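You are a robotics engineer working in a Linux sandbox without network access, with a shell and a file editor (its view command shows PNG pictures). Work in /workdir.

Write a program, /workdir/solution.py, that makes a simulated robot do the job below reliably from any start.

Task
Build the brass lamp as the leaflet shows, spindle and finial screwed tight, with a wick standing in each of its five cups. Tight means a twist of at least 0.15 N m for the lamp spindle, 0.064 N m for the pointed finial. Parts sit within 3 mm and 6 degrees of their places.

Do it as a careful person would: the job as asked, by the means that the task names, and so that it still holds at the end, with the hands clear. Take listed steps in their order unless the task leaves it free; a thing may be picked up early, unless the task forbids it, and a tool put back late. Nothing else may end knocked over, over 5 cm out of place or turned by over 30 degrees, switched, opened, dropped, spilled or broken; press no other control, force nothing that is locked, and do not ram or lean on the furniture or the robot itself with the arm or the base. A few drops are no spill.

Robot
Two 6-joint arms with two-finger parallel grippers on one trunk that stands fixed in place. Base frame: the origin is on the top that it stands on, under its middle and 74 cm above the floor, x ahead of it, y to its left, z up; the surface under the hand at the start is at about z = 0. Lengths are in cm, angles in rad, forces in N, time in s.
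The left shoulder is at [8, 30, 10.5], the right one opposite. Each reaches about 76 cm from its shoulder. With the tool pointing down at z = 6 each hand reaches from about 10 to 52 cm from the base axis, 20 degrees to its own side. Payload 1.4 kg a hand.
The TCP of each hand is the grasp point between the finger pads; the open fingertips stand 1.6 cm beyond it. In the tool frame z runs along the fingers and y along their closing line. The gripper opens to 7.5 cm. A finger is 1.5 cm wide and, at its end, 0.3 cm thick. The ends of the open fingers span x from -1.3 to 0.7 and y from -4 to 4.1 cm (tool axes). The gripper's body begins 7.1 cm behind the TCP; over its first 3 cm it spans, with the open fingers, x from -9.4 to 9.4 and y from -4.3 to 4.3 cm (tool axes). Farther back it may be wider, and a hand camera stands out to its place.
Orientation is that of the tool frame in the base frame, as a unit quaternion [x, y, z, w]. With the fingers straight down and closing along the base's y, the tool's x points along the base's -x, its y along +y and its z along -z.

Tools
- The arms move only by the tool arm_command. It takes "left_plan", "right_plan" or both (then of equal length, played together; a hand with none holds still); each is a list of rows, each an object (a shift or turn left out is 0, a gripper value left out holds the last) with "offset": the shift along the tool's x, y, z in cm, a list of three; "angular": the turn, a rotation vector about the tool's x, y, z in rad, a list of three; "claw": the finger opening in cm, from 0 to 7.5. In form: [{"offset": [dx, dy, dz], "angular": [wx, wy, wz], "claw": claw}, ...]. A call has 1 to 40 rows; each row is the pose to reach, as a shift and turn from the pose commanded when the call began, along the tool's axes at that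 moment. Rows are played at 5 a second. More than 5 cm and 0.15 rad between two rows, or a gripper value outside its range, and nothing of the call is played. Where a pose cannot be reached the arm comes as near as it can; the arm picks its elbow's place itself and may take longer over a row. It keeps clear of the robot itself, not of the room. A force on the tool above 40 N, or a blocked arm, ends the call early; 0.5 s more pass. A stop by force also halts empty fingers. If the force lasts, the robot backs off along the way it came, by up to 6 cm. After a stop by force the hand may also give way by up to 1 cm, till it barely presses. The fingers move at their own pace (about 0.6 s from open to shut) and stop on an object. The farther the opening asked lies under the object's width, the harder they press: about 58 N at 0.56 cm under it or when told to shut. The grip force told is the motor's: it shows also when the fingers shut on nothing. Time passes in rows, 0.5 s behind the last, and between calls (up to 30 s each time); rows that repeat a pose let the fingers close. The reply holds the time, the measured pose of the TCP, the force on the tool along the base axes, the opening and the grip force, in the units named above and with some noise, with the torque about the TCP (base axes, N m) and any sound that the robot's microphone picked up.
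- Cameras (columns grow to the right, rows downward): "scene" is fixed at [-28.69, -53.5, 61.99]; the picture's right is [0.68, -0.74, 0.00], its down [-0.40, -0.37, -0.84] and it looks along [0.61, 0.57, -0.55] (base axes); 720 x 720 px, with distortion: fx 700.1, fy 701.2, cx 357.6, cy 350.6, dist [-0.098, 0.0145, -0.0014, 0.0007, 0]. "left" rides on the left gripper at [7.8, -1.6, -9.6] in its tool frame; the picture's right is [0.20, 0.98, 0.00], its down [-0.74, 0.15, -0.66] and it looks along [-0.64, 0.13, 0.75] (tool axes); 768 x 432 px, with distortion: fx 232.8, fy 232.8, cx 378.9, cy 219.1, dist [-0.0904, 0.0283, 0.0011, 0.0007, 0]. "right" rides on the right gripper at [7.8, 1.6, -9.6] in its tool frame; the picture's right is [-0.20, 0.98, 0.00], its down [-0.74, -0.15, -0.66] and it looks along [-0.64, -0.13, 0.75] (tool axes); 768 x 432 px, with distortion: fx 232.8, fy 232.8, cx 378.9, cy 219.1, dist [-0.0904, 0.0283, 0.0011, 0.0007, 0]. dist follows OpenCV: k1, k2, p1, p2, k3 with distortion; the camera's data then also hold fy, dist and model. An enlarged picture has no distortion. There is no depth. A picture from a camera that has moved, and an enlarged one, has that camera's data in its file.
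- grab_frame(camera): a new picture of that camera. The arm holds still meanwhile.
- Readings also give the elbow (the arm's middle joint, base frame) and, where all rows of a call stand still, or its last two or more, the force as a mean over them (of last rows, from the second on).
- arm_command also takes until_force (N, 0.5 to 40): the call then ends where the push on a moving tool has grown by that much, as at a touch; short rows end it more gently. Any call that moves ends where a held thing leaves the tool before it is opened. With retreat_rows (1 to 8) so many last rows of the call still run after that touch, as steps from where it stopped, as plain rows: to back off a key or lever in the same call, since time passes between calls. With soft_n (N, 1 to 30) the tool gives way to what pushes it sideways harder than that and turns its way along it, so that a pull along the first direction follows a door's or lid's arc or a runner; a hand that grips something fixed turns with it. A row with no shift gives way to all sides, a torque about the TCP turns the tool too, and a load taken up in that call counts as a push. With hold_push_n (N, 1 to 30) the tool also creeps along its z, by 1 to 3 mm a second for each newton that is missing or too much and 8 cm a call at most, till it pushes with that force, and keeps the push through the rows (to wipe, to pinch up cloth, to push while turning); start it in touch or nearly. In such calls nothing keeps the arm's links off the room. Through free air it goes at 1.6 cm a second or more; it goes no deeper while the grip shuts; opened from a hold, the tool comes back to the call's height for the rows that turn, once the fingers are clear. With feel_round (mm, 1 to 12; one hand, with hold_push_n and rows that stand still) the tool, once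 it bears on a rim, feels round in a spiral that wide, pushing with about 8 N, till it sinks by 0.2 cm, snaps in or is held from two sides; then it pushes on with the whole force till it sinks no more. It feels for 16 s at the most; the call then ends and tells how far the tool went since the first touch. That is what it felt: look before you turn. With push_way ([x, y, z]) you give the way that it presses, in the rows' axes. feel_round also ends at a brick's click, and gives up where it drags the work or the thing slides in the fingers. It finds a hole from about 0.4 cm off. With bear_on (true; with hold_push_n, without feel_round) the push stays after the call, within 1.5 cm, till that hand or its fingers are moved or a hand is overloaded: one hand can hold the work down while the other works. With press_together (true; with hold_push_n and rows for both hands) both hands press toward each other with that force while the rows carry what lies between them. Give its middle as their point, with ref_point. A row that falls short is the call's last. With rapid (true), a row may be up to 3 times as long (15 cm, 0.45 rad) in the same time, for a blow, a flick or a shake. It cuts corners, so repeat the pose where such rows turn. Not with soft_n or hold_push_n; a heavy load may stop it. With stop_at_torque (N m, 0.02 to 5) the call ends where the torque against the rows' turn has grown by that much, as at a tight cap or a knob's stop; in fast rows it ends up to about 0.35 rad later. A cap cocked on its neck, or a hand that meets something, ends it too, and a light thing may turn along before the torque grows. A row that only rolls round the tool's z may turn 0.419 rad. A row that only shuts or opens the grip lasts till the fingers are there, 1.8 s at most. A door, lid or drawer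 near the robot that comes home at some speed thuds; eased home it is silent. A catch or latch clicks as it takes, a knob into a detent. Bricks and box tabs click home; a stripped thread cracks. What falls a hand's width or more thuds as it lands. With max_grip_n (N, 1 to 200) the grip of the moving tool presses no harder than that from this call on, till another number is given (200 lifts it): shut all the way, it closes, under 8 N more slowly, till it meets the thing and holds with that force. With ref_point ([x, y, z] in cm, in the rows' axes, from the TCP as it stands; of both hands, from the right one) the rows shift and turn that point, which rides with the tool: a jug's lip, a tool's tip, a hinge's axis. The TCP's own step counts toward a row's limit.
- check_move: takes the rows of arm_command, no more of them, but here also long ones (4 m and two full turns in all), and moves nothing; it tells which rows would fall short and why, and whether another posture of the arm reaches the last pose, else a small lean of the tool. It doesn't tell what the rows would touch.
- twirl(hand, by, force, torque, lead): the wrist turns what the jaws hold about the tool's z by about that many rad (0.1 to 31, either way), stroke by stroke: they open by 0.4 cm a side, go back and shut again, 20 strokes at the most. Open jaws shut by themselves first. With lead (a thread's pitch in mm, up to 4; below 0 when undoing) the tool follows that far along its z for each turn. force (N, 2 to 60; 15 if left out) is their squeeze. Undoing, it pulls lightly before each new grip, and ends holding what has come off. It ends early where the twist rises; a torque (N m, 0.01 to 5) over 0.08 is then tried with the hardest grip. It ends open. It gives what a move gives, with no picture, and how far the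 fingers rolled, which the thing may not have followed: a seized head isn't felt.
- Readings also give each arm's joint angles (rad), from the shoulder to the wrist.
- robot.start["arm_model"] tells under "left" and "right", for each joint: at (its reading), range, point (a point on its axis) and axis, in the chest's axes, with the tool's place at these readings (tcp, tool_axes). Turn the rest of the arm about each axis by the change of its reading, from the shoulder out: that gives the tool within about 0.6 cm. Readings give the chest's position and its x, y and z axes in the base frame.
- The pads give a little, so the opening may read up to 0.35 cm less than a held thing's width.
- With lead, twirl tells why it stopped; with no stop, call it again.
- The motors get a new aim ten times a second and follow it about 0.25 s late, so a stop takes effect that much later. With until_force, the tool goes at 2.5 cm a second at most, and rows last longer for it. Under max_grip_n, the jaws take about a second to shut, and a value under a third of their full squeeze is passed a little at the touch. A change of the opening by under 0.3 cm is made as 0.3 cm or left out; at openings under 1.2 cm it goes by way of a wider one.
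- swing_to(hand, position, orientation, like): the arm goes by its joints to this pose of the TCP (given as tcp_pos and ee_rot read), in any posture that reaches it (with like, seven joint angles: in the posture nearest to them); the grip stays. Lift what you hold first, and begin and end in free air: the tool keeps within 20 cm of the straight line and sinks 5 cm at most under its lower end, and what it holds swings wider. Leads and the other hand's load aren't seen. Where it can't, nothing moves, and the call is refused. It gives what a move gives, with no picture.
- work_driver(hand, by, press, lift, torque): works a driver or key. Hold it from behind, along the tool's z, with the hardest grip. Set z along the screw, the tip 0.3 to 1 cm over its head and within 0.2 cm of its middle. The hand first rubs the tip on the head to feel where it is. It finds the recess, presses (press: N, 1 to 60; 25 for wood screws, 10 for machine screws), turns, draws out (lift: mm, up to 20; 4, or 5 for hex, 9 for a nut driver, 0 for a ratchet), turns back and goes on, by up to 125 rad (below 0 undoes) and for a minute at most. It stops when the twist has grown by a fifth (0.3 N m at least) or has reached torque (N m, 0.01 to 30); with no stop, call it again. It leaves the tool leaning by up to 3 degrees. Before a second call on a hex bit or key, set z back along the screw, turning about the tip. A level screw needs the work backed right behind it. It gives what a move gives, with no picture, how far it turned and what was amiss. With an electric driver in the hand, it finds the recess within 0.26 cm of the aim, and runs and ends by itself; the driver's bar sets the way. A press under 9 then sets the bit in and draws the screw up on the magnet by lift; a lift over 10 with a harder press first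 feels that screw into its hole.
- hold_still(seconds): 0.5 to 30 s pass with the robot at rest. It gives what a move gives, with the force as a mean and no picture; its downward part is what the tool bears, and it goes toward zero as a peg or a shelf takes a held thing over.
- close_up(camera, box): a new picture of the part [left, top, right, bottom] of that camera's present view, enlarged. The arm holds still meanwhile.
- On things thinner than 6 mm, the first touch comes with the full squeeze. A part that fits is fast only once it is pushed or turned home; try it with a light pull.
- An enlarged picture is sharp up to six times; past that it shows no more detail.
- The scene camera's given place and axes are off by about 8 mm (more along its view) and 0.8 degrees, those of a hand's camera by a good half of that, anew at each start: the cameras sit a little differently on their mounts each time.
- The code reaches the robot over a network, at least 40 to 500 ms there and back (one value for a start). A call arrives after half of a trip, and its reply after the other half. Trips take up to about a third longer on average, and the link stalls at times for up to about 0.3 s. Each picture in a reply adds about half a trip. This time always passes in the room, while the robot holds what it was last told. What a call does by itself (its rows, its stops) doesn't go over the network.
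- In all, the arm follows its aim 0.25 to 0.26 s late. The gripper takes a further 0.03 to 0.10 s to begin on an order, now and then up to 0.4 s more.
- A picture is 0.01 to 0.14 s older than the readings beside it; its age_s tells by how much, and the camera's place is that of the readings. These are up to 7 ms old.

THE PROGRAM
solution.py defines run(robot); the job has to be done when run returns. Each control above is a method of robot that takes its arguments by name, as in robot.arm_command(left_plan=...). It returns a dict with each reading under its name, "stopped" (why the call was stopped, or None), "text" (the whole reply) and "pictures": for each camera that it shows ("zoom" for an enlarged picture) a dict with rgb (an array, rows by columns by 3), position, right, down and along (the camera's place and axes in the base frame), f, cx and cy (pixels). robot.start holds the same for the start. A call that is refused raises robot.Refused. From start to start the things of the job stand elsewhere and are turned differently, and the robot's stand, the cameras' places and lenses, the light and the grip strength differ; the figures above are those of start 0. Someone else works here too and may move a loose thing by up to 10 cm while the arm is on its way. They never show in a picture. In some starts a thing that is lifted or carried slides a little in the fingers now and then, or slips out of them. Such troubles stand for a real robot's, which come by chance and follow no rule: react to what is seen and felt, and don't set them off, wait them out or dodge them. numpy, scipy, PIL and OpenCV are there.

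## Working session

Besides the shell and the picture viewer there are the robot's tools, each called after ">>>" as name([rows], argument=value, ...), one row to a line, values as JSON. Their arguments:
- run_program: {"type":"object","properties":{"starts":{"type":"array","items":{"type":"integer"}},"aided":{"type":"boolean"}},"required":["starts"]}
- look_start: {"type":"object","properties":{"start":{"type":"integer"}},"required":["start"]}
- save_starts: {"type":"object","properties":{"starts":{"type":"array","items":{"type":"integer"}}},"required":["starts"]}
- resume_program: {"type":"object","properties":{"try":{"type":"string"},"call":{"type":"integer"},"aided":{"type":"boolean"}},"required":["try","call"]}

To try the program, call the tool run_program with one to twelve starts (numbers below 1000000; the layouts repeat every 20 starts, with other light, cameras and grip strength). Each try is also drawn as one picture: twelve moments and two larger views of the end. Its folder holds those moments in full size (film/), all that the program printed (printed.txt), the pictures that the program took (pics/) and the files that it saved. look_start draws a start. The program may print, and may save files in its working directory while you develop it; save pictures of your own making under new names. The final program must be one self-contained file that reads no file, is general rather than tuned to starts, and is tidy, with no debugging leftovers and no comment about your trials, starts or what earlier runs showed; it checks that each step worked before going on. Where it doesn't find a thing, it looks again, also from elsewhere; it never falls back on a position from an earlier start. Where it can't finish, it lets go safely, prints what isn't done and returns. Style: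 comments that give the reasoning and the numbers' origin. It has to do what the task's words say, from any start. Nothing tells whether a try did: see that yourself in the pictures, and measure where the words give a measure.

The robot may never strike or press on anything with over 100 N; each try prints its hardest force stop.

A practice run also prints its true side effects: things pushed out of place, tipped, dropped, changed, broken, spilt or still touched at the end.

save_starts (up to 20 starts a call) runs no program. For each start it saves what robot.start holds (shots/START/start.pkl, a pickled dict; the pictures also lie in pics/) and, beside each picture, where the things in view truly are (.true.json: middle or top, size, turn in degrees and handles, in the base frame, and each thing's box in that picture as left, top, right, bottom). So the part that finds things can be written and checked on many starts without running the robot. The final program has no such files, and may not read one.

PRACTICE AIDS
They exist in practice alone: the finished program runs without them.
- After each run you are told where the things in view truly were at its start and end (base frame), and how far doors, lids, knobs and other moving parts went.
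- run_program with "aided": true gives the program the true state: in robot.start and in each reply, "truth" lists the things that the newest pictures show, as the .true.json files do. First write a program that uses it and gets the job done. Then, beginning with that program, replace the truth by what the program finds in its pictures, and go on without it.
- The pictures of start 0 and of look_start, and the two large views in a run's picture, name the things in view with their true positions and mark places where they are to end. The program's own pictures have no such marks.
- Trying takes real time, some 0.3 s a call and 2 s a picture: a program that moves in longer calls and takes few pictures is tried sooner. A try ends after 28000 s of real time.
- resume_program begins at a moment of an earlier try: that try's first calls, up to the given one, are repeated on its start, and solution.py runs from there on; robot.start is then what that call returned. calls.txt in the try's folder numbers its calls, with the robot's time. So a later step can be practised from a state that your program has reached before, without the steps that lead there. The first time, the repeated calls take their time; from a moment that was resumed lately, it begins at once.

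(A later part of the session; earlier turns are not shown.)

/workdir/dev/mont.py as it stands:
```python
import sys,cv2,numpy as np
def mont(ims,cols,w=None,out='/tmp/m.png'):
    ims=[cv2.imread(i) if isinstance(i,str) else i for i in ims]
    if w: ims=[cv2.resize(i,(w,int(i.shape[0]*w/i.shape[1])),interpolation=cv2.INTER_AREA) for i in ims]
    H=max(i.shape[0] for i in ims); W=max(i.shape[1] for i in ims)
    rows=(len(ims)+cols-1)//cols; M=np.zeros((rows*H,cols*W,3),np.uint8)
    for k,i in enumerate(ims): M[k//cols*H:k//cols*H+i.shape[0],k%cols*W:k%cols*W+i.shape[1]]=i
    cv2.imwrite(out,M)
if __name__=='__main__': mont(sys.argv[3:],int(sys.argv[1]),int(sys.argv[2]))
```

```bash
cd /workdir; cp -r src /tmp/src_022; awk '$1>=380 && $1<=600' runs/022_start30/notes.txt | grep -v "near\|there\|spots" | cut -c1-220 | head -120
```

```text
383 677s hold five-cup oil dish [-0.   -0.02  0.03 -0.   -0.01  0.    0.  ] [0.82] [144] 2.10
387 684s hold five-cup oil dish [-0.  0. -0.  0. -0. -0.  0.] [0.85] [143] 2.10
390 686s lamp five-cup oil dish [ 0.01 -0.    0.   -0.    0.    0.    0.   -0.3   0.07  0.17  0.01 -0.31  0.18  0.18] [0.79 0.64 0.8  0.86 0.82 0.67] [144 101  65 146 107  73]
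395 694s lamp five-cup oil dish [ 0.    0.    0.   -0.    0.    0.    0.    0.05 -0.02  0.2  -0.07 -0.22  0.12  0.19] [0.75 0.66 0.78 0.84 0.87 0.6 ] [143  88  68 144  85  78]
395 694s off [-0.03  0.04  0.37] 0.28
398 702s lamp five-cup oil dish [ 0.    0.    0.    0.    0.   -0.    0.   -0.02  0.02  0.11 -0.07 -0.29  0.17  0.13] [0.79 0.66 0.84 0.85 0.88 0.69] [144  81  68 142  75  81]
398 702s spiral [0.17 0.12 0.05] 0.47 [ 0.9  0.  -1.7]
398 702s BLOCKED five-cup oil dish
400 706s hold five-cup oil dish [-0.01 -0.   -0.01  0.   -0.   -0.   -0.  ] [0.86] [145] 2.10
403 708s lamp five-cup oil dish [ 0.01  0.    0.   -0.    0.    0.    0.   -0.03 -0.    0.2   0.03 -0.3   0.15  0.21] [0.83 0.63 0.82 0.83 0.79 0.67] [144  91  66 140  94  76]
408 715s lamp five-cup oil dish [-0.    0.   -0.   -0.   -0.    0.    0.    0.04 -0.03  0.16 -0.   -0.29  0.13  0.17] [0.83 0.65 0.77 0.85 0.8  0.68] [145 101  66 143 100  77]
408 715s off [-0.01  0.05  0.7 ] 0.22
411 724s lamp five-cup oil dish [ 0.    0.    0.   -0.    0.    0.    0.   -0.02  0.03  0.1   0.03 -0.33  0.18  0.12] [0.79 0.66 0.82 0.86 0.91 0.67] [145  80  67 141  70  80]
411 724s spiral [0.09 0.15 0.01] 0.25 [-1.1  0.2 -2.2]
411 724s BLOCKED five-cup oil dish
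413 728s hold five-cup oil dish [-0.01  0.   -0.    0.   -0.   -0.   -0.  ] [0.85] [145] 2.10
416 731s lamp five-cup oil dish [ 0.01 -0.    0.01 -0.    0.01  0.    0.    0.04 -0.01  0.21 -0.01 -0.24  0.12  0.21] [0.7  0.55 0.74 0.84 0.82 0.65] [145  86  66 135  88  79]
420 736s lamp five-cup oil dish [-0.01 -0.   -0.    0.   -0.   -0.    0.    0.01 -0.02  0.15  0.08 -0.25  0.11  0.16] [0.82 0.6  0.82 0.84 0.82 0.67] [145  93  67 138  92  79]
420 736s off [-0.01  0.05  0.54] 0.10
423 745s lamp five-cup oil dish [-0.    0.    0.01 -0.    0.    0.    0.    0.01 -0.02  0.12 -0.02 -0.26  0.09  0.13] [0.76 0.6  0.88 0.86 0.93 0.62] [145  79  68 140  67  81]
423 745s spiral [-0.01  0.29 -0.01] 0.34 [1.5 1.7 0.9]
423 745s BLOCKED five-cup oil dish
425 749s hold five-cup oil dish [-0.   -0.   -0.01  0.   -0.01 -0.   -0.  ] [0.85] [146] 2.10
428 751s lamp five-cup oil dish [ 0.01  0.    0.01 -0.    0.    0.    0.    0.08 -0.04  0.21 -0.03 -0.14  0.02  0.2 ] [0.8  0.66 0.67 0.81 0.85 0.7 ] [145  85  66 137  91  79]
433 758s lamp five-cup oil dish [ 0.   -0.   -0.   -0.    0.    0.    0.   -0.05  0.04  0.15  0.08 -0.25  0.09  0.17] [0.77 0.67 0.73 0.83 0.86 0.67] [145  93  67 142  95  76]
433 758s off [ 0.01 -0.04  0.52] 0.38
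436 767s lamp five-cup oil dish [-0.01  0.    0.   -0.   -0.    0.    0.    0.07 -0.03  0.15 -0.01 -0.18  0.05  0.15] [0.79 0.69 0.78 0.85 0.99 0.68] [145  55  68 141  42  80]
436 767s spiral [ 0.02 -0.08 -0.54] 1.06 [-0.9 -1.4 -4.4]
438 771s hold five-cup oil dish [-0.   -0.   -0.01  0.   -0.   -0.   -0.  ] [0.86] [142] 2.10
439 774s low 0.30 [-0.09  0.17 -0.06] [-0.9 -1.2 -4.1]
443 778s lamp five-cup oil dish [ 0.01 -0.05 -0.    0.   -0.   -0.02 -0.07  0.07  0.   -0.18 -0.03  0.07] [0.99 1.   0.88 0.   0.96 0.76 0.98 0.2 ] [131  95  26   0 129 106  75  15]
443 778s seated five-cup oil dish (array([34.68, 11.22, 15.67]), array([ 0.01, -0.05, -0.  ]), 0.2635654055942267)
443 778s watch
453 795s grasp lamp spindle [120.91  46.  ]
455 795s place lamp spindle [-0.04 -0.24  0.07  0.03] [0.98] [112]
457 801s place lamp spindle [ 0.08  0.05 -0.02 -0.02] [0.95] [115]
462 810s hold lamp spindle [-0.06 -0.    0.07 -0.    0.   -0.    0.01] [1.] [67] 2.41
466 818s hold lamp spindle [ 0.01  0.   -0.01  0.    0.   -0.    0.  ] [0.99] [97] 2.41
469 821s lamp lamp spindle [-0.02 -0.    0.04 -0.    0.01  0.    0.01 -0.04 -0.05  0.28 -0.07 -0.17 -0.21  0.39] [1.   0.94 0.91 0.65] [91 75 89 96]
474 828s lamp lamp spindle [-0.01 -0.    0.01 -0.   -0.    0.   -0.   -0.03  0.06  0.14  0.12 -0.18 -0.18  0.34] [1.   0.96 0.91 0.81] [ 94 103  90 105]
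474 828s off [ 0.04 -0.04  0.74] 0.37
477 836s lamp lamp spindle [ 0.01  0.   -0.01  0.   -0.   -0.    0.   -0.03  0.   -0.    0.05 -0.18 -0.2   0.33] [0.99 0.93 0.86 0.75] [89 75 89 75]
477 836s spiral [ 0.38  0.27 -0.03] 0.47 [0.3 1.4 3.1]
477 836s BLOCKED lamp spindle
479 840s hold lamp spindle [ 0.02  0.   -0.03  0.   -0.   -0.   -0.01] [0.99] [96] 2.41
482 842s lamp lamp spindle [-0.01 -0.    0.02 -0.    0.01  0.    0.01 -0.13  0.09  0.19  0.02 -0.28 -0.13  0.42] [1.   0.96 0.91 0.72] [ 94  81  89 105]
487 849s lamp lamp spindle [-0.01 -0.    0.01 -0.   -0.    0.   -0.01  0.12 -0.05  0.17 -0.09 -0.2  -0.17  0.39] [1.   0.99 0.9  0.74] [ 94 105  90 105]
487 849s off [-0.15  0.03  0.53] 0.22
490 858s lamp lamp spindle [ 0.01  0.   -0.01  0.    0.   -0.    0.   -0.02 -0.   -0.   -0.   -0.18 -0.12  0.31] [1.   0.9  0.9  0.74] [81 69 88 71]
490 858s spiral [ 0.12  0.12 -0.09] 0.55 [-0.3 -1.1 -1. ]
490 858s BLOCKED lamp spindle
492 861s hold lamp spindle [ 0.02  0.   -0.03  0.   -0.01 -0.    0.  ] [1.] [96] 2.41
495 863s lamp lamp spindle [-0.02 -0.    0.02 -0.    0.01  0.    0.   -0.09  0.05  0.35 -0.02 -0.25 -0.11  0.35] [0.99 0.88 0.9  0.62] [94 75 89 95]
500 870s lamp lamp spindle [-0.01 -0.    0.01 -0.   -0.    0.   -0.    0.    0.05  0.17  0.06 -0.24 -0.09  0.36] [1.   0.97 0.91 0.8 ] [ 94 102  89 105]
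500 870s off [-0.01  0.02  0.74] 0.29
503 879s lamp lamp spindle [ 0.01  0.   -0.01  0.    0.   -0.    0.    0.04 -0.06  0.   -0.05 -0.22 -0.15  0.33] [0.99 0.9  0.91 0.76] [84 74 89 68]
503 879s spiral [-0.18  0.31 -0.04] 0.49 [-0.6 -1.   0.2]
503 879s BLOCKED lamp spindle
505 882s hold lamp spindle [ 0.02  0.   -0.04  0.   -0.   -0.   -0.  ] [1.] [97] 2.41
508 884s lamp lamp spindle [-0.03 -0.    0.05 -0.    0.01  0.    0.    0.09 -0.11  0.19  0.   -0.17 -0.16  0.38] [1.   0.97 0.91 0.78] [ 94 104  90 105]
513 891s lamp lamp spindle [ 0.    0.   -0.   -0.    0.    0.   -0.    0.02  0.03  0.2  -0.03 -0.15 -0.15  0.4 ] [1.   0.96 0.91 0.73] [ 94 103  90 105]
513 891s off [ 0.02 -0.08  0.44] 0.32
516 900s lamp lamp spindle [ 0.01  0.   -0.01  0.   -0.   -0.   -0.   -0.11  0.06 -0.01 -0.   -0.23 -0.12  0.29] [1.   0.92 0.9  0.79] [92 74 88 79]
516 900s spiral [ 0.12 -0.03 -0.03] 0.20 [-1.8 -2.1 -1.9]
516 900s BLOCKED lamp spindle
518 903s hold lamp spindle [ 0.02  0.   -0.04  0.   -0.01 -0.    0.  ] [1.] [97] 2.41
521 906s lamp lamp spindle [-0.03 -0.    0.04 -0.    0.01  0.   -0.   -0.03  0.05  0.19  0.07 -0.23 -0.09  0.37] [1.   0.97 0.9  0.75] [ 94 102  89 105]
526 912s lamp lamp spindle [-0.    0.    0.01 -0.   -0.    0.   -0.01  0.01  0.01  0.13  0.03 -0.23 -0.08  0.28] [1.   0.98 0.92 0.8 ] [ 94 102  87 106]
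526 912s off [0.03 0.13 0.78] 0.24
529 921s lamp lamp spindle [ 0.02  0.   -0.01  0.    0.   -0.   -0.    0.04 -0.06  0.   -0.03 -0.2  -0.13  0.29] [0.97 0.89 0.9  0.7 ] [89 71 88 72]
529 921s spiral [-0.01  0.05 -0.  ] 0.41 [ 0.  -0.4 -1.1]
529 921s BLOCKED lamp spindle
531 924s hold lamp spindle [ 0.01  0.   -0.02  0.   -0.01 -0.    0.  ] [1.] [97] 2.41
531 924s TROUBLE the lamp spindle does not go into its place
537 933s DOWN lamp spindle [15.95  0.96  2.1 ] 46.00 0.40
541 944s search [15.95  0.96] ['lamp spindle']
557 968s round ghee wick 0.82
557 968s FOUND lamp spindle [16.3   1.43  2.12] 0.30
557 968s watch
571 1000s grasp lamp spindle [-58.18  42.  ]
573 1000s place lamp spindle [ 0.03 -0.03 -0.03  0.  ] [0.93] [134]
575 1006s place lamp spindle [ 0.06 -0.01  0.04 -0.05] [0.93] [138]
580 1014s hold lamp spindle [-0.04  0.01  0.01  0.    0.03 -0.01  0.03] [0.87] [99] 2.42
584 1021s hold lamp spindle [-0.03  0.01  0.   -0.01 -0.04  0.01 -0.  ] [0.95] [99] 2.42
587 1024s lamp lamp spindle [ 0.02 -0.   -0.01  0.    0.    0.   -0.03  0.39  0.17  0.05 -0.06  0.16 -0.3  -0.04] [0.95 1.   0.98 0.8 ] [79 97 63 91]
592 1031s lamp lamp spindle [-0.01  0.    0.01 -0.    0.01  0.    0.   -0.02 -0.    0.07  0.    0.18 -0.25 -0.01] [0.92 1.   1.   0.65] [77 71 65 91]
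592 1031s off [-0.02 -0.03  0.38] 0.92
595 1039s lamp lamp spindle [ 0.03 -0.    0.    0.   -0.04 -0.   -0.   -0.05 -0.07 -0.    0.    0.15 -0.15 -0.09] [0.9  1.   0.7  0.96] [69  8 47 27]
595 1039s spiral [-0.08  0.01 -0.69] 0.41 [-0.3  0.9 -3. ]
598 1043s lamp lamp spindle [-0.01 -0.    0.    0.   -0.01 -0.    0.02  0.06 -0.09 -0.08  0.01  0.18 -0.07 -0.2 ] [0.96 0.98 0.7  0.95] [ 68 130  46 121]
598 1043s entered [-0.14  0.03  0.77]
```

```bash
cd /workdir; cat dev/tr.py; cat dev/t21.py | head -60; python3 dev/tr.py 022_start30 "lamp spindle" 466 530 | head -50
```

```text
import pickle,sys,numpy as np
run,name=sys.argv[1],sys.argv[2]; a,b=map(int,sys.argv[3:5]) if len(sys.argv)>3 else (0,9999)
L=pickle.load(open(f'/workdir/runs/{run}/log.pkl','rb')); last=None
for i,l in enumerate(L[a:b],a+1):
    t=[(u['centre'],u['yaw'],u['tilt']) for u in l[2].get('truth') or [] if name in u['name']]
    if t and t!=last: print(i,l[0],l[2].get('time'),t,l[2].get('left_tcp_pos'),l[2].get('left_finger_gap'),l[2].get('right_tcp_pos'),l[2].get('right_finger_gap')); last=t
import sys,re; sys.path.insert(0,'/workdir/dev'); from off import *
globals().update(build())
def vec(l): return np.array([float(x) for x in re.search(r'\[(.*?)\]',l).group(1).split()])
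rows=[]
for run in sys.argv[2:]:
    L=open(f'/workdir/runs/{run}/notes.txt').read().split('\n')[:-1]; S=data(run)[1]
    for i,l in enumerate(L):
        w=l.split()
        if len(w)>2 and w[2]=='off': pre=vec(l)
        if len(w)>2 and w[2]==sys.argv[1]:
            c=int(w[0]); j=job_at(run,c-2); arm=j.left if j.left.held else j.right
            R=rot([0,0,heading_of(arm.pose)]); b=any('BLOCKED' in x for x in L[i+1:i+2])
            rows.append((arm.held.shape.name,run[-2:],c,arm.side[0],np.degrees(tilt_of(arm.pose)),pre@R,vec(l)@R,b))
for r in sorted(rows,key=lambda r:r[0]):
    if r[-1] or '-a' in os.environ.get('A',''): print('%-8s %s %4d %s %2.0f'%(r[0][:8],*r[1:5]),r[5],r[6],'BLOCKED'*r[7])
ok=[r for r in rows if not r[-1]]
print(len(ok),'ok pre',np.mean([r[5] for r in ok],0),np.std([r[5] for r in ok],0),'post',np.mean([r[6] for r in ok],0),np.std([r[6] for r in ok],0))
467 arm_command 821.2 [([34.9, 11.5, 21.0], 19.0, 2)] [24.6, 23.26, 26.41] 7.48 [34.51, 10.94, 21.25] 2.41
469 close_up None [([34.9, 11.4, 21.0], 19.0, 2)] None None None None
470 arm_command 824.3 [([34.9, 11.7, 21.2], 20.0, 0)] [24.6, 23.26, 26.41] 7.48 [34.5, 11.28, 21.52] 2.41
471 arm_command 826.0 [([35.0, 11.8, 21.5], 20.0, 1)] [24.6, 23.26, 26.41] 7.48 [34.58, 11.36, 21.7] 2.41
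472 arm_command 827.8 [([34.9, 11.8, 21.3], 20.0, 0)] [24.6, 23.26, 26.41] 7.48 [34.55, 11.28, 21.5] 2.41
473 close_up None [([34.9, 11.7, 21.3], 20.0, 0)] None None None None
475 arm_command 836.3 [([35.3, 12.1, 20.6], 19.0, 1)] [24.59, 23.26, 26.4] 7.48 [34.86, 11.65, 20.73] 2.41
478 arm_command 839.7 [([35.2, 12.0, 22.5], 19.0, 0)] [24.59, 23.25, 26.4] 7.48 [34.81, 11.47, 22.64] 2.41
479 close_up None [([35.1, 12.0, 22.4], 19.0, 0)] None None None None
480 arm_command 842.2 [([34.8, 11.6, 20.9], 19.0, 1)] [24.59, 23.25, 26.4] 7.48 [34.28, 11.18, 21.21] 2.41
483 arm_command 845.4 [([34.8, 11.7, 21.1], 19.0, 0)] [24.59, 23.25, 26.4] 7.48 [34.27, 11.33, 21.41] 2.41
484 arm_command 847.1 [([34.7, 11.8, 21.0], 19.0, 0)] [24.59, 23.25, 26.4] 7.48 [34.16, 11.43, 21.29] 2.41
485 arm_command 848.9 [([34.7, 11.8, 21.1], 19.0, 0)] [24.59, 23.25, 26.4] 7.48 [34.28, 11.37, 21.32] 2.41
488 arm_command 857.5 [([35.1, 12.0, 20.5], 19.0, 0)] [24.58, 23.24, 26.4] 7.48 [34.59, 11.56, 20.7] 2.41
491 arm_command 860.8 [([35.1, 12.0, 22.6], 19.0, 0)] [24.58, 23.24, 26.4] 7.48 [34.65, 11.59, 22.78] 2.41
492 close_up None [([35.0, 12.0, 22.4], 19.0, 1)] None None None None
493 arm_command 863.4 [([34.7, 11.5, 21.0], 19.0, 1)] [24.58, 23.24, 26.4] 7.48 [34.2, 11.15, 21.31] 2.41
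494 close_up None [([34.7, 11.5, 21.1], 19.0, 1)] None None None None
496 arm_command 866.8 [([34.7, 11.8, 21.3], 19.0, 0)] [24.58, 23.24, 26.4] 7.48 [34.19, 11.41, 21.58] 2.41
501 arm_command 878.8 [([34.7, 12.2, 20.6], 20.0, 0)] [24.57, 23.24, 26.39] 7.48 [34.23, 11.78, 20.76] 2.41
504 arm_command 882.2 [([34.7, 12.0, 22.1], 20.0, 1)] [24.57, 23.23, 26.39] 7.48 [34.3, 11.51, 22.35] 2.41
506 arm_command 884.5 [([34.8, 11.8, 21.2], 20.0, 1)] [24.57, 23.23, 26.39] 7.48 [34.36, 11.26, 21.44] 2.41
509 arm_command 887.8 [([34.9, 11.7, 21.2], 19.0, 0)] [24.56, 23.23, 26.39] 7.48 [34.51, 11.19, 21.47] 2.41
510 arm_command 889.6 [([35.0, 11.6, 21.2], 19.0, 0)] [24.56, 23.23, 26.39] 7.48 [34.65, 11.15, 21.41] 2.41
511 arm_command 891.3 [([35.0, 11.6, 21.0], 19.0, 0)] [24.56, 23.23, 26.39] 7.48 [34.57, 11.09, 21.27] 2.41
514 arm_command 899.7 [([35.1, 11.8, 20.6], 19.0, 0)] [24.56, 23.23, 26.39] 7.48 [34.54, 11.42, 20.8] 2.41
517 arm_command 903.0 [([35.1, 11.8, 22.6], 19.0, 0)] [24.56, 23.22, 26.39] 7.48 [34.66, 11.35, 22.77] 2.41
519 arm_command 905.6 [([34.8, 11.4, 21.2], 19.0, 1)] [24.56, 23.22, 26.39] 7.48 [34.21, 11.07, 21.43] 2.41
522 arm_command 908.8 [([34.7, 11.5, 21.1], 19.0, 0)] [24.56, 23.22, 26.39] 7.48 [34.19, 11.17, 21.35] 2.41
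523 arm_command 910.5 [([34.7, 11.5, 20.8], 19.0, 0)] [24.55, 23.23, 26.41] 7.48 [34.15, 11.18, 21.09] 2.41
524 arm_command 912.2 [([34.8, 11.7, 21.3], 19.0, 0)] [24.55, 23.23, 26.41] 7.48 [34.27, 11.35, 21.53] 2.41
527 arm_command 920.8 [([34.9, 11.9, 20.6], 19.0, 0)] [24.55, 23.23, 26.41] 7.48 [34.42, 11.52, 20.75] 2.41
529 close_up None [([34.9, 11.9, 20.5], 19.0, 0)] None None None None
530 arm_command 924.1 [([34.9, 11.9, 22.5], 19.0, 1)] [24.55, 23.23, 26.41] 7.48 [34.42, 11.52, 22.74] 2.41
```

```bash
cd /workdir; awk '$1>=470 && $1<=680' runs/022_start43/notes.txt | grep -v "near\|spots" | cut -c1-220 | head -120
```

```text
470 800s there left 149 0.35 [-0.08  0.42 -0.34]
470 800s grasp lamp spindle [-24.7  46. ]
472 800s place lamp spindle [-0.05  0.04  0.11 -0.01] [0.92] [136]
474 806s place lamp spindle [ 0.1  -0.07 -0.01  0.  ] [0.89] [141]
480 817s hold lamp spindle [-0.03 -0.01 -0.02 -0.    0.    0.01 -0.02] [1.] [100] 2.43
481 817s there left 147 0.29 [-0.1   0.28 -0.17]
481 817s TROUBLE the lamp is not where it was
509 860s LAMP [24.65  4.72  0.  ] 0.64
510 860s there right 190 0.90 [ 0.01 -0.11 -0.04]
512 868s watch
514 869s there left 170 0.83 [ 0.08 -0.04  0.03]
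517 874s hold lamp spindle [ 0.01  0.   -0.    0.    0.   -0.   -0.01] [0.99] [98] 2.43
520 877s lamp lamp spindle [-0.03  0.    0.02 -0.   -0.    0.   -0.01  0.12 -0.17 -0.    0.05  0.28  0.33  0.4 ] [1.   1.   0.91 0.83] [ 98 102  55 101]
524 882s lamp lamp spindle [ 0.07  0.01 -0.07 -0.    0.03  0.    0.03  0.58  0.4   0.    0.    0.35  0.21  0.42] [1.   0.92 0.82 0.41] [97 62 39 72]
524 882s off [-0.67 -0.51  0.4 ] 1.88
528 887s lamp lamp spindle [-0.03 -0.01  0.02  0.   -0.01 -0.   -0.01  0.1   0.02  0.05 -0.01  0.33  0.25  0.49] [1.   0.74 0.88 0.43] [97 86 57 76]
528 887s off [-0.06  0.06  0.42] 1.10
531 895s lamp lamp spindle [-0.01 -0.01  0.01  0.   -0.01 -0.   -0.   -0.09  0.01 -0.09 -0.02  0.32  0.24  0.43] [1.   1.   0.89 0.39] [98 84 54 66]
531 895s spiral [0.34 0.43 0.03] 0.52 [-1.  -2.4  0.9]
531 895s BLOCKED lamp spindle
533 899s hold lamp spindle [-0.   -0.    0.01  0.   -0.   -0.   -0.  ] [1.] [97] 2.41
536 902s lamp lamp spindle [ 0.01  0.   -0.01 -0.    0.    0.    0.01  0.04  0.   -0.01  0.01  0.3   0.23  0.53] [1.   0.98 0.88 0.35] [ 98 104  59 100]
541 908s lamp lamp spindle [-0.   -0.    0.    0.   -0.   -0.    0.01 -0.09  0.05  0.01  0.01  0.27  0.24  0.47] [1.   0.94 0.89 0.24] [100 103  56 100]
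541 908s off [ 0.05 -0.03  0.56] 0.18
544 916s lamp lamp spindle [ 0.    0.   -0.    0.   -0.   -0.   -0.01  0.06 -0.06 -0.07 -0.    0.32  0.25  0.4 ] [0.99 0.99 0.85 0.45] [100  82  54  64]
544 916s spiral [0.24 0.39 0.1 ] 0.75 [-1.  -0.9  2.5]
544 916s BLOCKED lamp spindle
546 920s hold lamp spindle [-0.01 -0.    0.01  0.   -0.   -0.   -0.01] [1.] [97] 2.41
549 923s lamp lamp spindle [ 0.01  0.   -0.01 -0.    0.01  0.    0.01 -0.06  0.07 -0.    0.01  0.28  0.25  0.49] [1.   0.97 0.89 0.33] [ 98 102  57 100]
554 929s lamp lamp spindle [-0.01 -0.    0.    0.   -0.    0.   -0.02 -0.03  0.03 -0.03 -0.    0.27  0.24  0.41] [1.   0.98 0.89 0.29] [ 98 104  54 100]
554 929s off [-0.    0.06  0.57] 0.15
557 938s lamp lamp spindle [ 0.01  0.   -0.   -0.    0.   -0.    0.01  0.13 -0.16 -0.09 -0.01  0.32  0.24  0.39] [0.99 1.   0.87 0.47] [98 82 54 60]
557 938s spiral [0.06 0.55 0.12] 0.66 [-0.6  0.4  5.2]
557 938s BLOCKED lamp spindle
559 942s hold lamp spindle [-0.01 -0.    0.01  0.   -0.   -0.   -0.  ] [1.] [97] 2.41
562 944s lamp lamp spindle [ 0.    0.   -0.   -0.    0.01  0.    0.   -0.15 -0.01  0.02  0.01  0.14  0.19 -0.31] [1.   0.95 0.14 0.37] [ 98 102  39 101]
567 950s lamp lamp spindle [ 0.01  0.   -0.01  0.   -0.   -0.    0.01  0.1   0.12 -0.05  0.01  0.3   0.23  0.43] [1.   0.94 0.89 0.33] [ 98 104  55 100]
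567 950s off [-0.11 -0.29  0.52] 0.27
571 955s lamp lamp spindle [-0.01  0.    0.    0.    0.    0.   -0.01 -0.01  0.01  0.01  0.    0.31  0.25  0.48] [1.   0.97 0.89 0.36] [100  88  56  79]
571 955s off [0.02 0.09 0.34] 0.47
574 964s lamp lamp spindle [ 0.   -0.   -0.    0.   -0.01 -0.    0.02  0.02 -0.01 -0.   -0.01  0.29  0.22  0.4 ] [0.96 0.98 0.87 0.42] [99 75 54 60]
574 964s spiral [0.23 0.24 0.08] 0.22 [-1.  -2.4  0.2]
574 964s BLOCKED lamp spindle
576 967s hold lamp spindle [-0.01 -0.    0.01  0.   -0.   -0.   -0.01] [1.] [99] 2.41
579 970s lamp lamp spindle [ 0.01  0.   -0.   -0.    0.    0.   -0.01 -0.05  0.07 -0.02  0.    0.3   0.26  0.47] [1.   0.97 0.89 0.37] [ 98 102  57 100]
584 976s lamp lamp spindle [-0.   -0.    0.   -0.    0.   -0.    0.01  0.01 -0.03  0.   -0.    0.33  0.24  0.46] [1.   0.95 0.87 0.47] [98 76 47 68]
584 976s off [-0.15  0.1   0.36] 0.35
587 979s lamp lamp spindle [ 0.    0.   -0.   -0.    0.    0.    0.01  0.15 -0.1  -0.01 -0.    0.39  0.26  0.51] [1.   1.   0.88 0.43] [98 85 57 78]
587 979s off [-0.14  0.09  0.39] 0.46
590 988s lamp lamp spindle [-0.   -0.    0.    0.   -0.01 -0.   -0.   -0.11  0.08  0.   -0.    0.35  0.26  0.38] [0.96 1.   0.89 0.45] [100  72  54  61]
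590 988s spiral [0.24 0.08 0.08] 0.70 [-1.9 -1.9  3.4]
590 988s BLOCKED lamp spindle
592 992s hold lamp spindle [-0.01 -0.    0.01  0.   -0.   -0.   -0.01] [1.] [97] 2.41
592 992s TROUBLE the lamp spindle does not go into its place
594 996s there left 106 0.25 [-0.35 -0.08 -0.28]
595 996s there right 106 0.88 [-0.54 -0.27 -0.06]
599 1002s there left 97 0.27 [-0.32  0.15 -0.32]
600 1002s there right 77 0.16 [-0.37  0.11  0.09]
600 1002s TROUBLE the lamp is not where it was
628 1043s LAMP [24.7   4.72  0.  ] 0.66
629 1043s there right 198 0.90 [-0.06 -0.1  -0.02]
631 1050s watch
633 1052s there left 170 0.86 [-0.06 -0.03  0.06]
636 1057s hold lamp spindle [ 0.01 -0.01 -0.01  0.    0.   -0.    0.  ] [0.92] [98] 2.41
639 1060s lamp lamp spindle [-0.03 -0.    0.03  0.   -0.01 -0.    0.01 -0.02 -0.1   0.06 -0.   -0.04 -0.07  0.14] [0.96 0.86 0.31 0.29] [ 97 101  87 107]
644 1067s lamp lamp spindle [ 0.   -0.   -0.02  0.   -0.01 -0.    0.02  0.1   0.15  0.1   0.01 -0.01  0.09  0.59] [0.94 0.98 0.39 0.49] [ 98  88  87 107]
644 1067s off [-0.   -0.18  0.41] 0.48
647 1070s lamp lamp spindle [-0.01 -0.    0.    0.   -0.   -0.    0.02 -0.1   0.09  0.11 -0.01 -0.    0.04  0.61] [0.95 0.97 0.4  0.47] [ 97  89  90 107]
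647 1070s off [ 0.05 -0.09  0.39] 0.53
648 1078s sink [0.09 0.07 0.37]
651 1080s lamp lamp spindle [-0.04  0.    0.02  0.   -0.06 -0.   -0.05  0.07  0.04  0.    0.    0.03  0.06  0.3 ] [0.87 1.   0.4  0.29] [77 58 77 70]
651 1080s spiral [ 0.02  0.08 -0.14] 3.07 [-2.7 -4.8  6.1]
651 1080s BLOCKED lamp spindle
653 1083s hold lamp spindle [ 0.06  0.   -0.05 -0.    0.08  0.    0.01] [0.92] [98] 2.41
656 1086s lamp lamp spindle [-0.05  0.    0.04 -0.   -0.03  0.    0.02  0.08 -0.13  0.15 -0.01  0.04  0.06  0.53] [0.92 1.   0.33 0.44] [ 95 102  84 107]
660 1090s lamp lamp spindle [ 0.01  0.   -0.01  0.    0.   -0.   -0.01 -0.01 -0.02  0.11 -0.   -0.01  0.05  0.64] [0.93 0.99 0.4  0.56] [ 88  94  90 107]
660 1090s off [0.01 0.05 0.41] 0.26
663 1099s lamp lamp spindle [-0.03  0.    0.02  0.   -0.06 -0.    0.02  0.02  0.18  0.   -0.    0.04 -0.01  0.32] [0.81 1.   0.35 0.61] [75 34 76 51]
663 1099s spiral [-0.07 -0.15 -0.47] 2.66 [ 0.2  0.5 -1.5]
666 1102s lamp lamp spindle [ 0.04 -0.   -0.01  0.    0.05 -0.    0.01 -0.02 -0.17  0.01  0.01 -0.08 -0.14  0.06] [0.92 0.99 0.28 0.19] [ 74 130  82 123]
666 1102s entered [-0.03 -0.09  0.77]
671 1112s lamp lamp spindle [-0.12 -0.09  0.03  0.    0.01 -0.04 -0.07  0.04 -0.01 -0.24 -0.08  0.12] [0.99 0.   0.   0.98 0.16 0.   0.39 0.16] [ 88   0   0 107 143   0  39 117]
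671 1112s seated lamp spindle (array([24.65,  4.64, 17.82]), array([-0.12, -0.09,  0.78]), 0.39260210157234693)
671 1112s sweep [ 46.   124.63  -1.42]
671 1112s watch
673 1115s there left 177 0.39 [-0.15  0.16 -0.38]
677 1121s there left 181 0.85 [ 0.08 -0.11 -0.23]
```

```bash
cd /workdir; python3 dev/tr.py 022_start43 "lamp foot" | cut -c1-100 | head; awk '$1<=470' runs/022_start43/notes.txt | grep "there\|SURV\|seated\|spiral\|spots" | cut -c1-170 | head -80
```

```text
1 check_move None [([33.3, 1.9, 9.2], 37.0, 0)] None None None None
64 arm_command 113.7 [([23.9, 5.0, 9.2], 35.0, 0)] [17.64, 0.31, 11.8] 3.49 [25.93, -37.0, 17.79] 7.
962 arm_command 1923.8 [([23.9, 5.0, 9.2], 34.0, 0)] [26.29, 10.55, 18.39] 2.59 [3.6, -0.38, 23.6] 7
36 48s spots [([35.3, 34.4], 4.8), ([36.1, -30.4], 4.1), ([25.3, 27.4], 2.4), ([25.6, 19.6], 2.0), ([33.8, 24.2], 1.8), ([38.0, 19.2], 1.6), ([24.5, 35.6], 1.4), ([38.6, 
37 48s there left 52 0.76 [ 0.   -0.05  0.  ]
41 69s there right 57 0.83 [-0.04 -0.09 -0.15]
46 76s there right 57 0.83 [-0.05 -0.07 -0.16]
52 89s there right 57 0.83 [-0.05 -0.03 -0.16]
57 96s there right 57 0.76 [-0.08 -0.08 -0.12]
62 104s there right 57 0.83 [-0.09 -0.04 -0.15]
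67 114s there right 57 0.03 [-0.09  0.   -0.02]
68 114s there left 52 0.00 [-0.02 -0.   -0.01]
106 174s spots [([35.5, 34.6], 4.8), ([35.9, -30.4], 4.1), ([25.4, 27.8], 2.2), ([25.6, 19.9], 2.0), ([34.1, 24.4], 1.8), ([38.2, 19.4], 1.4), ([24.6, 35.9], 1.3), ([38.5
110 192s there right 56 0.71 [0.09 0.02 0.05]
115 199s there right 56 0.74 [0.08 0.   0.01]
120 207s there right 56 0.66 [0.07 0.01 0.04]
125 215s there right 56 0.66 [0.07 0.01 0.02]
130 224s there right 56 0.72 [0.06 0.   0.02]
135 232s there left 56 0.79 [ 0.43 -0.16  0.18]
140 240s there right 56 0.71 [0.03 0.02 0.02]
145 249s there left 58 0.80 [ 0.37 -0.15  0.07]
150 256s there right 56 0.85 [0.12 0.04 0.06]
154 262s there right 56 0.72 [0.09 0.06 0.08]
159 267s there left 53 0.82 [ 0.05 -0.03 -0.08]
164 274s there left 53 0.86 [-0.01  0.06  0.  ]
170 287s there left 53 0.86 [-0.04  0.04 -0.03]
175 295s there left 53 0.89 [ 0.07  0.04 -0.07]
180 303s there right 54 0.86 [0.27 0.01 0.01]
185 311s there left 53 0.90 [ 0.1  -0.03 -0.09]
190 317s there right 59 0.85 [ 0.07 -0.12  0.07]
195 324s there left 53 0.86 [ 0.01 -0.02  0.01]
197 329s spots [([35.3, 34.6], 4.8), ([36.1, -30.3], 4.1), ([25.3, 27.8], 2.4), ([25.7, 19.7], 2.0), ([33.6, 24.9], 1.4), ([37.9, 19.6], 1.4), ([24.4, 35.8], 1.2), ([32.0
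197 329s SURVEYED 14
199 361s there right 55 0.76 [-0.04  0.   -0.04]
203 367s there left 53 0.89 [ 0.15 -0.17  0.07]
207 372s there right 25 0.47 [ 0.14 -0.09  0.03]
218 387s there right 25 0.46 [ 0.12 -0.09  0.01]
231 410s spiral [ 0.02 -0.04 -0.52] 2.38 [-0.8 -0.6 -2.3]
237 424s seated drip dish (array([24.59,  4.76,  3.2 ]), array([-0.02,  0.01, -0.04]), 0.29156557853982734)
239 426s there left 59 0.94 [ 0.01  0.01 -0.04]
243 430s there left 77 0.67 [ 0.09 -0.09 -0.05]
254 446s there left 51 0.75 [ 0.1  -0.03 -0.03]
267 468s spiral [-0.01 -0.05 -0.53] 1.97 [ 0.  -0.1 -2.4]
273 482s seated bell piece (array([24.67,  4.68,  4.78]), array([-0.04, -0.08, -0.01]), 1.3655573327488213)
275 485s there left 76 0.83 [-0.01  0.03 -0.  ]
279 490s there right 25 0.60 [ 0.06 -0.18 -0.04]
289 504s there right 25 0.62 [-0.03 -0.21  0.02]
303 528s spiral [-0.01  0.07 -0.62] 2.45 [-0.3 -1.4 -1.3]
309 541s seated vase piece (array([24.71,  4.81,  7.05]), array([-0.02, -0.03,  0.02]), 0.3088654794815088)
311 544s there left 66 0.96 [ 0.09 -0.14 -0.04]
315 549s there left 116 0.81 [ 0.02 -0.18  0.04]
326 565s there left 112 0.74 [ 0.03 -0.23  0.02]
340 589s spiral [-0.1   0.02 -0.59] 4.11 [ 1.3 -1.1 -0.2]
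346 602s seated fluted ball (array([24.8,  4.7, 10.1]), array([ 0.1 , -0.03, -0.05]), 1.863264532641719)
348 604s there left 107 0.93 [-0.01 -0.03 -0.08]
352 610s there right 74 0.89 [ 0.09 -0.14  0.  ]
362 625s there right 74 0.92 [ 0.13 -0.08 -0.04]
375 649s spiral [ 0.07 -0.   -0.47] 2.14 [ 0.   1.1 -2.6]
381 661s seated wide ring (array([24.73,  4.7 , 12.2 ]), array([-0.03, -0.01, -0.02]), 0.4797704600526507)
383 664s there right 89 0.98 [ 0.13 -0.01 -0.07]
387 669s there right 89 0.99 [ 0.13 -0.02 -0.06]
397 683s there right 89 0.97 [ 0.1  -0.04 -0.05]
411 707s spiral [-0.04  0.02 -0.51] 1.99 [ 0.5 -1.1 -0.5]
418 719s seated lotus piece (array([24.76,  4.78, 13.36]), array([-0.01,  0.08, -0.01]), 1.3784732872690644)
420 722s there right 112 0.96 [ 0.08 -0.02 -0.05]
424 728s there left 151 0.92 [ 0.19 -0.02 -0.4 ]
428 733s there left 151 0.91 [ 0.19 -0.01 -0.39]
438 747s there left 151 0.92 [ 0.13  0.03 -0.38]
453 774s spiral [-0.1  -0.01 -0.49] 1.71 [ 0.6 -0.4 -1.7]
460 785s seated five-cup oil dish (array([24.73,  4.75, 15.67]), array([ 0.04,  0.05, -0.01]), 0.18096535152898513)
462 788s there left 181 0.91 [ 0.11  0.02 -0.39]
466 794s there left 149 0.30 [-0.06  0.41 -0.26]
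470 800s there left 149 0.35 [-0.08  0.42 -0.34]
```

```bash
cd /workdir; ls runs/022_start43/ | tr '\n' ' ' | cut -c1-1500; cat dev/off.py
```

```text
calls.txt film film.png fit_0217.jpg fit_0221.jpg fit_0224.jpg fit_0228.jpg fit_0231.jpg fit_0233.jpg fit_0237.jpg fit_0253.jpg fit_0257.jpg fit_0260.jpg fit_0264.jpg fit_0267.jpg fit_0269.jpg fit_0273.jpg fit_0288.jpg fit_0292.jpg fit_0295.jpg fit_0300.jpg fit_0303.jpg fit_0305.jpg fit_0309.jpg fit_0325.jpg fit_0329.jpg fit_0332.jpg fit_0337.jpg fit_0340.jpg fit_0342.jpg fit_0346.jpg fit_0361.jpg fit_0365.jpg fit_0368.jpg fit_0372.jpg fit_0375.jpg fit_0377.jpg fit_0381.jpg fit_0396.jpg fit_0400.jpg fit_0403.jpg fit_0408.jpg fit_0411.jpg fit_0413.jpg fit_0418.jpg fit_0437.jpg fit_0441.jpg fit_0444.jpg fit_0449.jpg fit_0453.jpg fit_0455.jpg fit_0460.jpg fit_0480.jpg fit_0517.jpg fit_0520.jpg fit_0524.jpg fit_0528.jpg fit_0531.jpg fit_0533.jpg fit_0536.jpg fit_0541.jpg fit_0544.jpg fit_0546.jpg fit_0549.jpg fit_0554.jpg fit_0557.jpg fit_0559.jpg fit_0562.jpg fit_0567.jpg fit_0571.jpg fit_0574.jpg fit_0576.jpg fit_0579.jpg fit_0584.jpg fit_0587.jpg fit_0590.jpg fit_0592.jpg fit_0636.jpg fit_0639.jpg fit_0644.jpg fit_0647.jpg fit_0651.jpg fit_0653.jpg fit_0656.jpg fit_0660.jpg fit_0663.jpg fit_0666.jpg fit_0671.jpg fit_0681.jpg fit_0684.jpg fit_0712.jpg fit_0738.jpg fit_0763.jpg fit_0779.jpg fit_0794.jpg fit_0798.jpg fit_0801.jpg fit_0806.jpg fit_0810.jpg fit_0813.jpg fit_0818.jpg fit_0824.jpg fit_0827.jpg fit_0856.jpg fit_0881.jpg fit_0906.jpg fit_0911.jpg fit_0927.jpg fit_0946.jpg fit_0950.jpg fit_0953.jpg fit_0958.jpg fit_0961.jpg fit_0965.jpg fit_0984.jpg fit_0988.jpg fit_099
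# offline harness: job at a call of a run, with the logged replies
import sys,os,pickle,cv2,numpy as np,glob
sys.path.insert(0,'/workdir/dev'); import load
G={}
def build(src='/workdir/src'):
    G.clear()
    for f in sorted(glob.glob(src+'/*.py')): exec(compile(open(f).read(),f,'exec'),G)
    G['Body'].note=G['Body'].drawn=G['Body'].shown=lambda *a:0
    return G
np.set_printoptions(precision=2,suppress=True,linewidth=200)
_c={}
def data(run):
    if run not in _c:
        d=f'/workdir/runs/{run}'; _c.clear()
        _c[run]=[pickle.load(open(f'{d}/{n}.pkl','rb')) for n in('log','states','start')]+[[f['file'] for f in load.frames(run)]]
    return _c[run]
def job_at(run,call):
    """the job as it was just before call number call+1 (1-based)"""
    log,S,start,files=data(run)
    class R:
        class Refused(Exception): pass
        def __init__(s):
            s.start=start; s.i=call
            for c,p in start['pictures'].items(): p['rgb']=np.zeros((432,768,3),np.uint8)
        def __getattr__(s,name):
            def f(**k):
                n,_,r,p=log[s.i]; assert n==name,(s.i,n,name); kk=sum(len(l[3]) for l in log[:s.i]); s.i+=1; r=dict(r); r['pictures']={}
                for c,q in p.items(): r['pictures'][c]=dict(q,rgb=cv2.imread(files[kk])[:,:,::-1]); kk+=1
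                return r
            return f
    j=G['Job'](R()); s=S[call]; K={k.name:k for k in G['ALL_PARTS']}; th=lambda t:t and G['Thing'](K[t[0]],t[1].copy())
    last=next(l[2] for l in log[:call][::-1] if 'left_tcp_pos' in l[2])
    for a in(j.left,j.right):
        a.__dict__.update(s['arms'][a.side]); a.held=th(a.held); a.take(last)
    j.foot,j.leaflet=s['foot'],s['leaflet']; j.trays=[G['Thing'](G['TRAY'],T) for T in s['trays']]; j.loose=[th(t) for t in s['loose']]; j.built=[th(t) for t in s['built']]
    j.worker=s['worker'] and getattr(j,s['worker'])
    return j
def truth(run,call,name):
    log=data(run)[0]
    for l in log[:call][::-1]:
        t=[u for u in l[2].get('truth') or [] if name in u['name']]
        if t: return t
```

```bash
cd /workdir; python3 dev/mont.py 1 1400 runs/022_start43/fit_0541.jpg runs/022_start43/fit_0544.jpg runs/022_start43/fit_0647.jpg; python3 dev/tr.py 022_start43 "lamp spindle" 515 670 | cut -c1-140 | head -60
```

```text
516 arm_command 873.7 [([23.8, 5.0, 23.3], 155.0, 1)] [16.03, 26.9, 25.03] 7.51 [23.75, 4.01, 22.64] 2.43
518 arm_command 876.8 [([23.7, 4.8, 21.3], 155.0, 1)] [16.05, 27.02, 25.02] 7.51 [23.67, 3.74, 20.71] 2.43
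519 close_up None [([23.7, 4.8, 21.5], 155.0, 0)] None None None None
521 arm_command 880.0 [([23.8, 4.9, 21.0], 155.0, 1)] [16.06, 27.03, 25.03] 7.51 [23.73, 3.88, 20.4] 2.41
522 arm_command 881.7 [([23.8, 4.8, 20.8], 155.0, 1)] [16.06, 27.04, 25.03] 7.51 [23.79, 3.8, 20.17] 2.41
525 arm_command 885.3 [([24.5, 5.4, 20.9], 155.0, 1)] [16.06, 27.06, 25.04] 7.51 [24.45, 4.36, 20.24] 2.41
529 arm_command 895.4 [([24.9, 5.8, 20.6], 154.0, 0)] [16.07, 27.06, 25.05] 7.51 [24.77, 4.78, 19.85] 2.41
532 arm_command 899.3 [([24.7, 5.5, 22.1], 154.0, 1)] [16.07, 27.07, 25.05] 7.51 [24.59, 4.55, 21.49] 2.41
534 arm_command 901.6 [([24.4, 5.1, 21.2], 155.0, 1)] [16.07, 27.07, 25.05] 7.51 [24.31, 4.09, 20.64] 2.41
537 arm_command 904.8 [([24.5, 5.3, 21.0], 156.0, 0)] [16.07, 27.07, 25.05] 7.51 [24.36, 4.29, 20.34] 2.41
538 arm_command 906.4 [([24.5, 5.3, 20.9], 156.0, 0)] [16.07, 27.07, 25.05] 7.51 [24.34, 4.3, 20.32] 2.41
539 arm_command 908.1 [([24.5, 5.3, 20.9], 156.0, 1)] [16.07, 27.07, 25.05] 7.51 [24.35, 4.29, 20.32] 2.41
542 arm_command 916.5 [([24.7, 5.7, 20.6], 155.0, 1)] [16.07, 27.07, 25.05] 7.51 [24.66, 4.71, 19.85] 2.41
545 arm_command 920.4 [([24.5, 5.6, 22.1], 156.0, 1)] [16.07, 27.07, 25.05] 7.51 [24.43, 4.56, 21.47] 2.41
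547 arm_command 922.7 [([24.3, 5.1, 21.3], 155.0, 1)] [16.07, 27.07, 25.05] 7.51 [24.16, 4.09, 20.69] 2.41
550 arm_command 925.9 [([24.3, 5.3, 20.9], 155.0, 0)] [16.07, 27.07, 25.06] 7.51 [24.17, 4.33, 20.29] 2.41
551 arm_command 927.5 [([24.3, 5.4, 20.9], 155.0, 0)] [16.07, 27.07, 25.06] 7.51 [24.14, 4.45, 20.26] 2.41
552 arm_command 929.2 [([24.3, 5.4, 21.0], 155.0, 0)] [16.07, 27.07, 25.06] 7.51 [24.14, 4.49, 20.3] 2.41
555 arm_command 937.5 [([24.5, 5.9, 20.6], 155.0, 1)] [16.07, 27.07, 25.06] 7.51 [24.53, 4.82, 19.84] 2.41
556 close_up None [([24.6, 5.9, 20.6], 155.0, 1)] None None None None
558 arm_command 941.5 [([24.4, 5.7, 22.0], 155.0, 1)] [16.07, 27.07, 25.06] 7.51 [24.38, 4.64, 21.41] 2.41
560 arm_command 943.8 [([24.4, 5.0, 21.5], 156.0, 0)] [16.07, 27.07, 25.06] 7.51 [24.37, 4.03, 20.84] 2.41
563 arm_command 946.9 [([24.4, 4.8, 20.9], 155.0, 0)] [16.07, 27.07, 25.06] 7.51 [24.2, 3.89, 20.27] 2.41
565 arm_command 950.2 [([24.4, 4.9, 20.9], 155.0, 0)] [16.07, 27.07, 25.06] 7.51 [24.3, 3.87, 20.22] 2.41
568 arm_command 953.4 [([24.5, 5.2, 20.7], 155.0, 0)] [16.07, 27.07, 25.06] 7.51 [24.35, 4.31, 20.08] 2.41
572 arm_command 963.5 [([24.8, 5.6, 20.6], 155.0, 1)] [16.08, 27.07, 25.06] 7.51 [24.66, 4.61, 19.84] 2.41
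575 arm_command 967.4 [([24.7, 5.4, 22.1], 155.0, 1)] [16.08, 27.06, 25.06] 7.51 [24.6, 4.39, 21.48] 2.41
577 arm_command 969.7 [([24.3, 5.1, 21.3], 155.0, 1)] [16.08, 27.06, 25.06] 7.51 [24.1, 4.08, 20.66] 2.41
578 close_up None [([24.2, 5.0, 21.3], 155.0, 1)] None None None None
580 arm_command 972.8 [([24.4, 5.3, 21.2], 155.0, 1)] [16.08, 27.06, 25.06] 7.51 [24.26, 4.3, 20.6] 2.41
581 arm_command 974.5 [([24.2, 5.3, 20.8], 156.0, 0)] [16.08, 27.06, 25.06] 7.51 [24.0, 4.33, 20.11] 2.41
588 arm_command 987.9 [([24.8, 5.4, 20.6], 155.0, 1)] [16.08, 27.06, 25.07] 7.51 [24.67, 4.46, 19.81] 2.41
591 arm_command 991.9 [([24.6, 5.1, 22.0], 155.0, 1)] [16.08, 27.06, 25.07] 7.51 [24.6, 4.03, 21.39] 2.41
593 arm_command 995.5 [([21.0, 2.6, 23.6], 155.0, 1)] [16.08, 27.06, 25.07] 7.51 [20.89, 1.59, 22.91] 2.41
597 arm_command 1001.9 [([37.1, -3.1, 7.1], 159.0, 0)] [16.08, 27.06, 25.07] 7.51 [36.68, -3.73, 6.41] 2.41
602 arm_command 1007.1 [([33.8, -5.5, 28.2], 156.0, 31)] [16.08, 27.06, 25.07] 7.51 [33.87, -5.97, 27.06] 2.41
606 arm_command 1015.2 [([26.1, -37.5, 17.9], 152.0, 21)] [25.03, 37.62, 17.49] 7.51 [25.79, -37.49, 17.68] 2.41
608 arm_command 1017.5 [([26.1, -37.5, 18.0], 152.0, 21)] [21.92, 32.76, 16.55] 7.51 [25.79, -37.5, 17.69] 2.41
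614 arm_command 1025.5 [([26.2, -37.5, 18.0], 152.0, 21)] [23.06, 30.19, 20.36] 7.51 [25.8, -37.51, 17.71] 2.41
619 arm_command 1031.5 [([23.2, -32.4, 17.0], 163.0, 22)] [25.18, 37.66, 17.57] 7.51 [22.83, -32.54, 16.65] 2.41
622 arm_command 1036.0 [([20.4, -29.8, 13.9], 116.0, 31)] [25.19, 37.66, 17.59] 7.51 [19.66, -29.58, 13.69] 2.41
623 grab_frame None [([20.4, -29.9, 13.9], 116.0, 31)] None None None None
625 arm_command 1039.6 [([24.1, -29.8, 21.2], 129.0, 14)] [25.2, 37.66, 17.6] 7.51 [23.6, -29.62, 20.59] 2.41
626 grab_frame None [([24.2, -29.8, 21.2], 129.0, 14)] None None None None
628 arm_command 1043.2 [([26.3, -37.5, 18.0], 152.0, 20)] [25.21, 37.64, 17.62] 7.51 [25.97, -37.41, 17.68] 2.41
631 arm_command 1050.2 [([24.1, 4.8, 23.3], -171.0, 0)] [25.21, 37.64, 17.63] 7.51 [24.1, 3.53, 22.8] 2.41
637 arm_command 1059.9 [([23.7, 4.8, 21.6], -170.0, 0)] [16.82, 17.34, 22.67] 7.51 [23.71, 3.57, 21.12] 2.41
640 arm_command 1063.2 [([23.9, 4.8, 21.0], -170.0, 0)] [16.82, 17.34, 22.68] 7.51 [23.75, 3.61, 20.52] 2.41
641 arm_command 1064.9 [([23.9, 4.8, 20.9], -170.0, 0)] [16.82, 17.34, 22.68] 7.51 [23.85, 3.57, 20.44] 2.41
645 arm_command 1069.7 [([23.9, 4.9, 20.9], -170.0, 0)] [16.82, 17.34, 22.68] 7.51 [23.82, 3.76, 20.4] 2.41
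648 arm_command 1078.1 [([23.9, 5.1, 20.5], -170.0, 1)] [16.82, 17.34, 22.68] 7.51 [23.85, 3.94, 19.89] 2.41
652 arm_command 1083.2 [([24.1, 5.4, 21.9], -170.0, 2)] [16.82, 17.34, 22.68] 7.51 [23.95, 4.13, 21.44] 2.41
654 arm_command 1085.5 [([23.6, 5.0, 21.3], -170.0, 1)] [16.82, 17.34, 22.68] 7.51 [23.66, 3.73, 20.9] 2.41
657 arm_command 1088.7 [([24.0, 5.2, 21.3], -170.0, 1)] [16.83, 17.34, 22.68] 7.51 [23.89, 3.97, 20.87] 2.41
658 arm_command 1090.4 [([23.9, 5.0, 20.9], -170.0, 1)] [16.83, 17.34, 22.68] 7.51 [23.92, 3.75, 20.44] 2.41
661 arm_command 1098.7 [([23.9, 5.0, 20.1], -170.0, 2)] [16.83, 17.34, 22.68] 7.51 [23.88, 3.74, 19.58] 2.41
664 arm_command 1102.1 [([23.9, 5.0, 19.9], -171.0, 0)] [16.83, 17.34, 22.68] 7.51 [23.92, 3.74, 19.35] 2.41
667 arm_command 1107.1 [([23.9, 5.0, 19.9], 144.0, 0)] [16.83, 17.34, 22.68] 7.51 [23.82, 4.06, 19.18] 2.41
```

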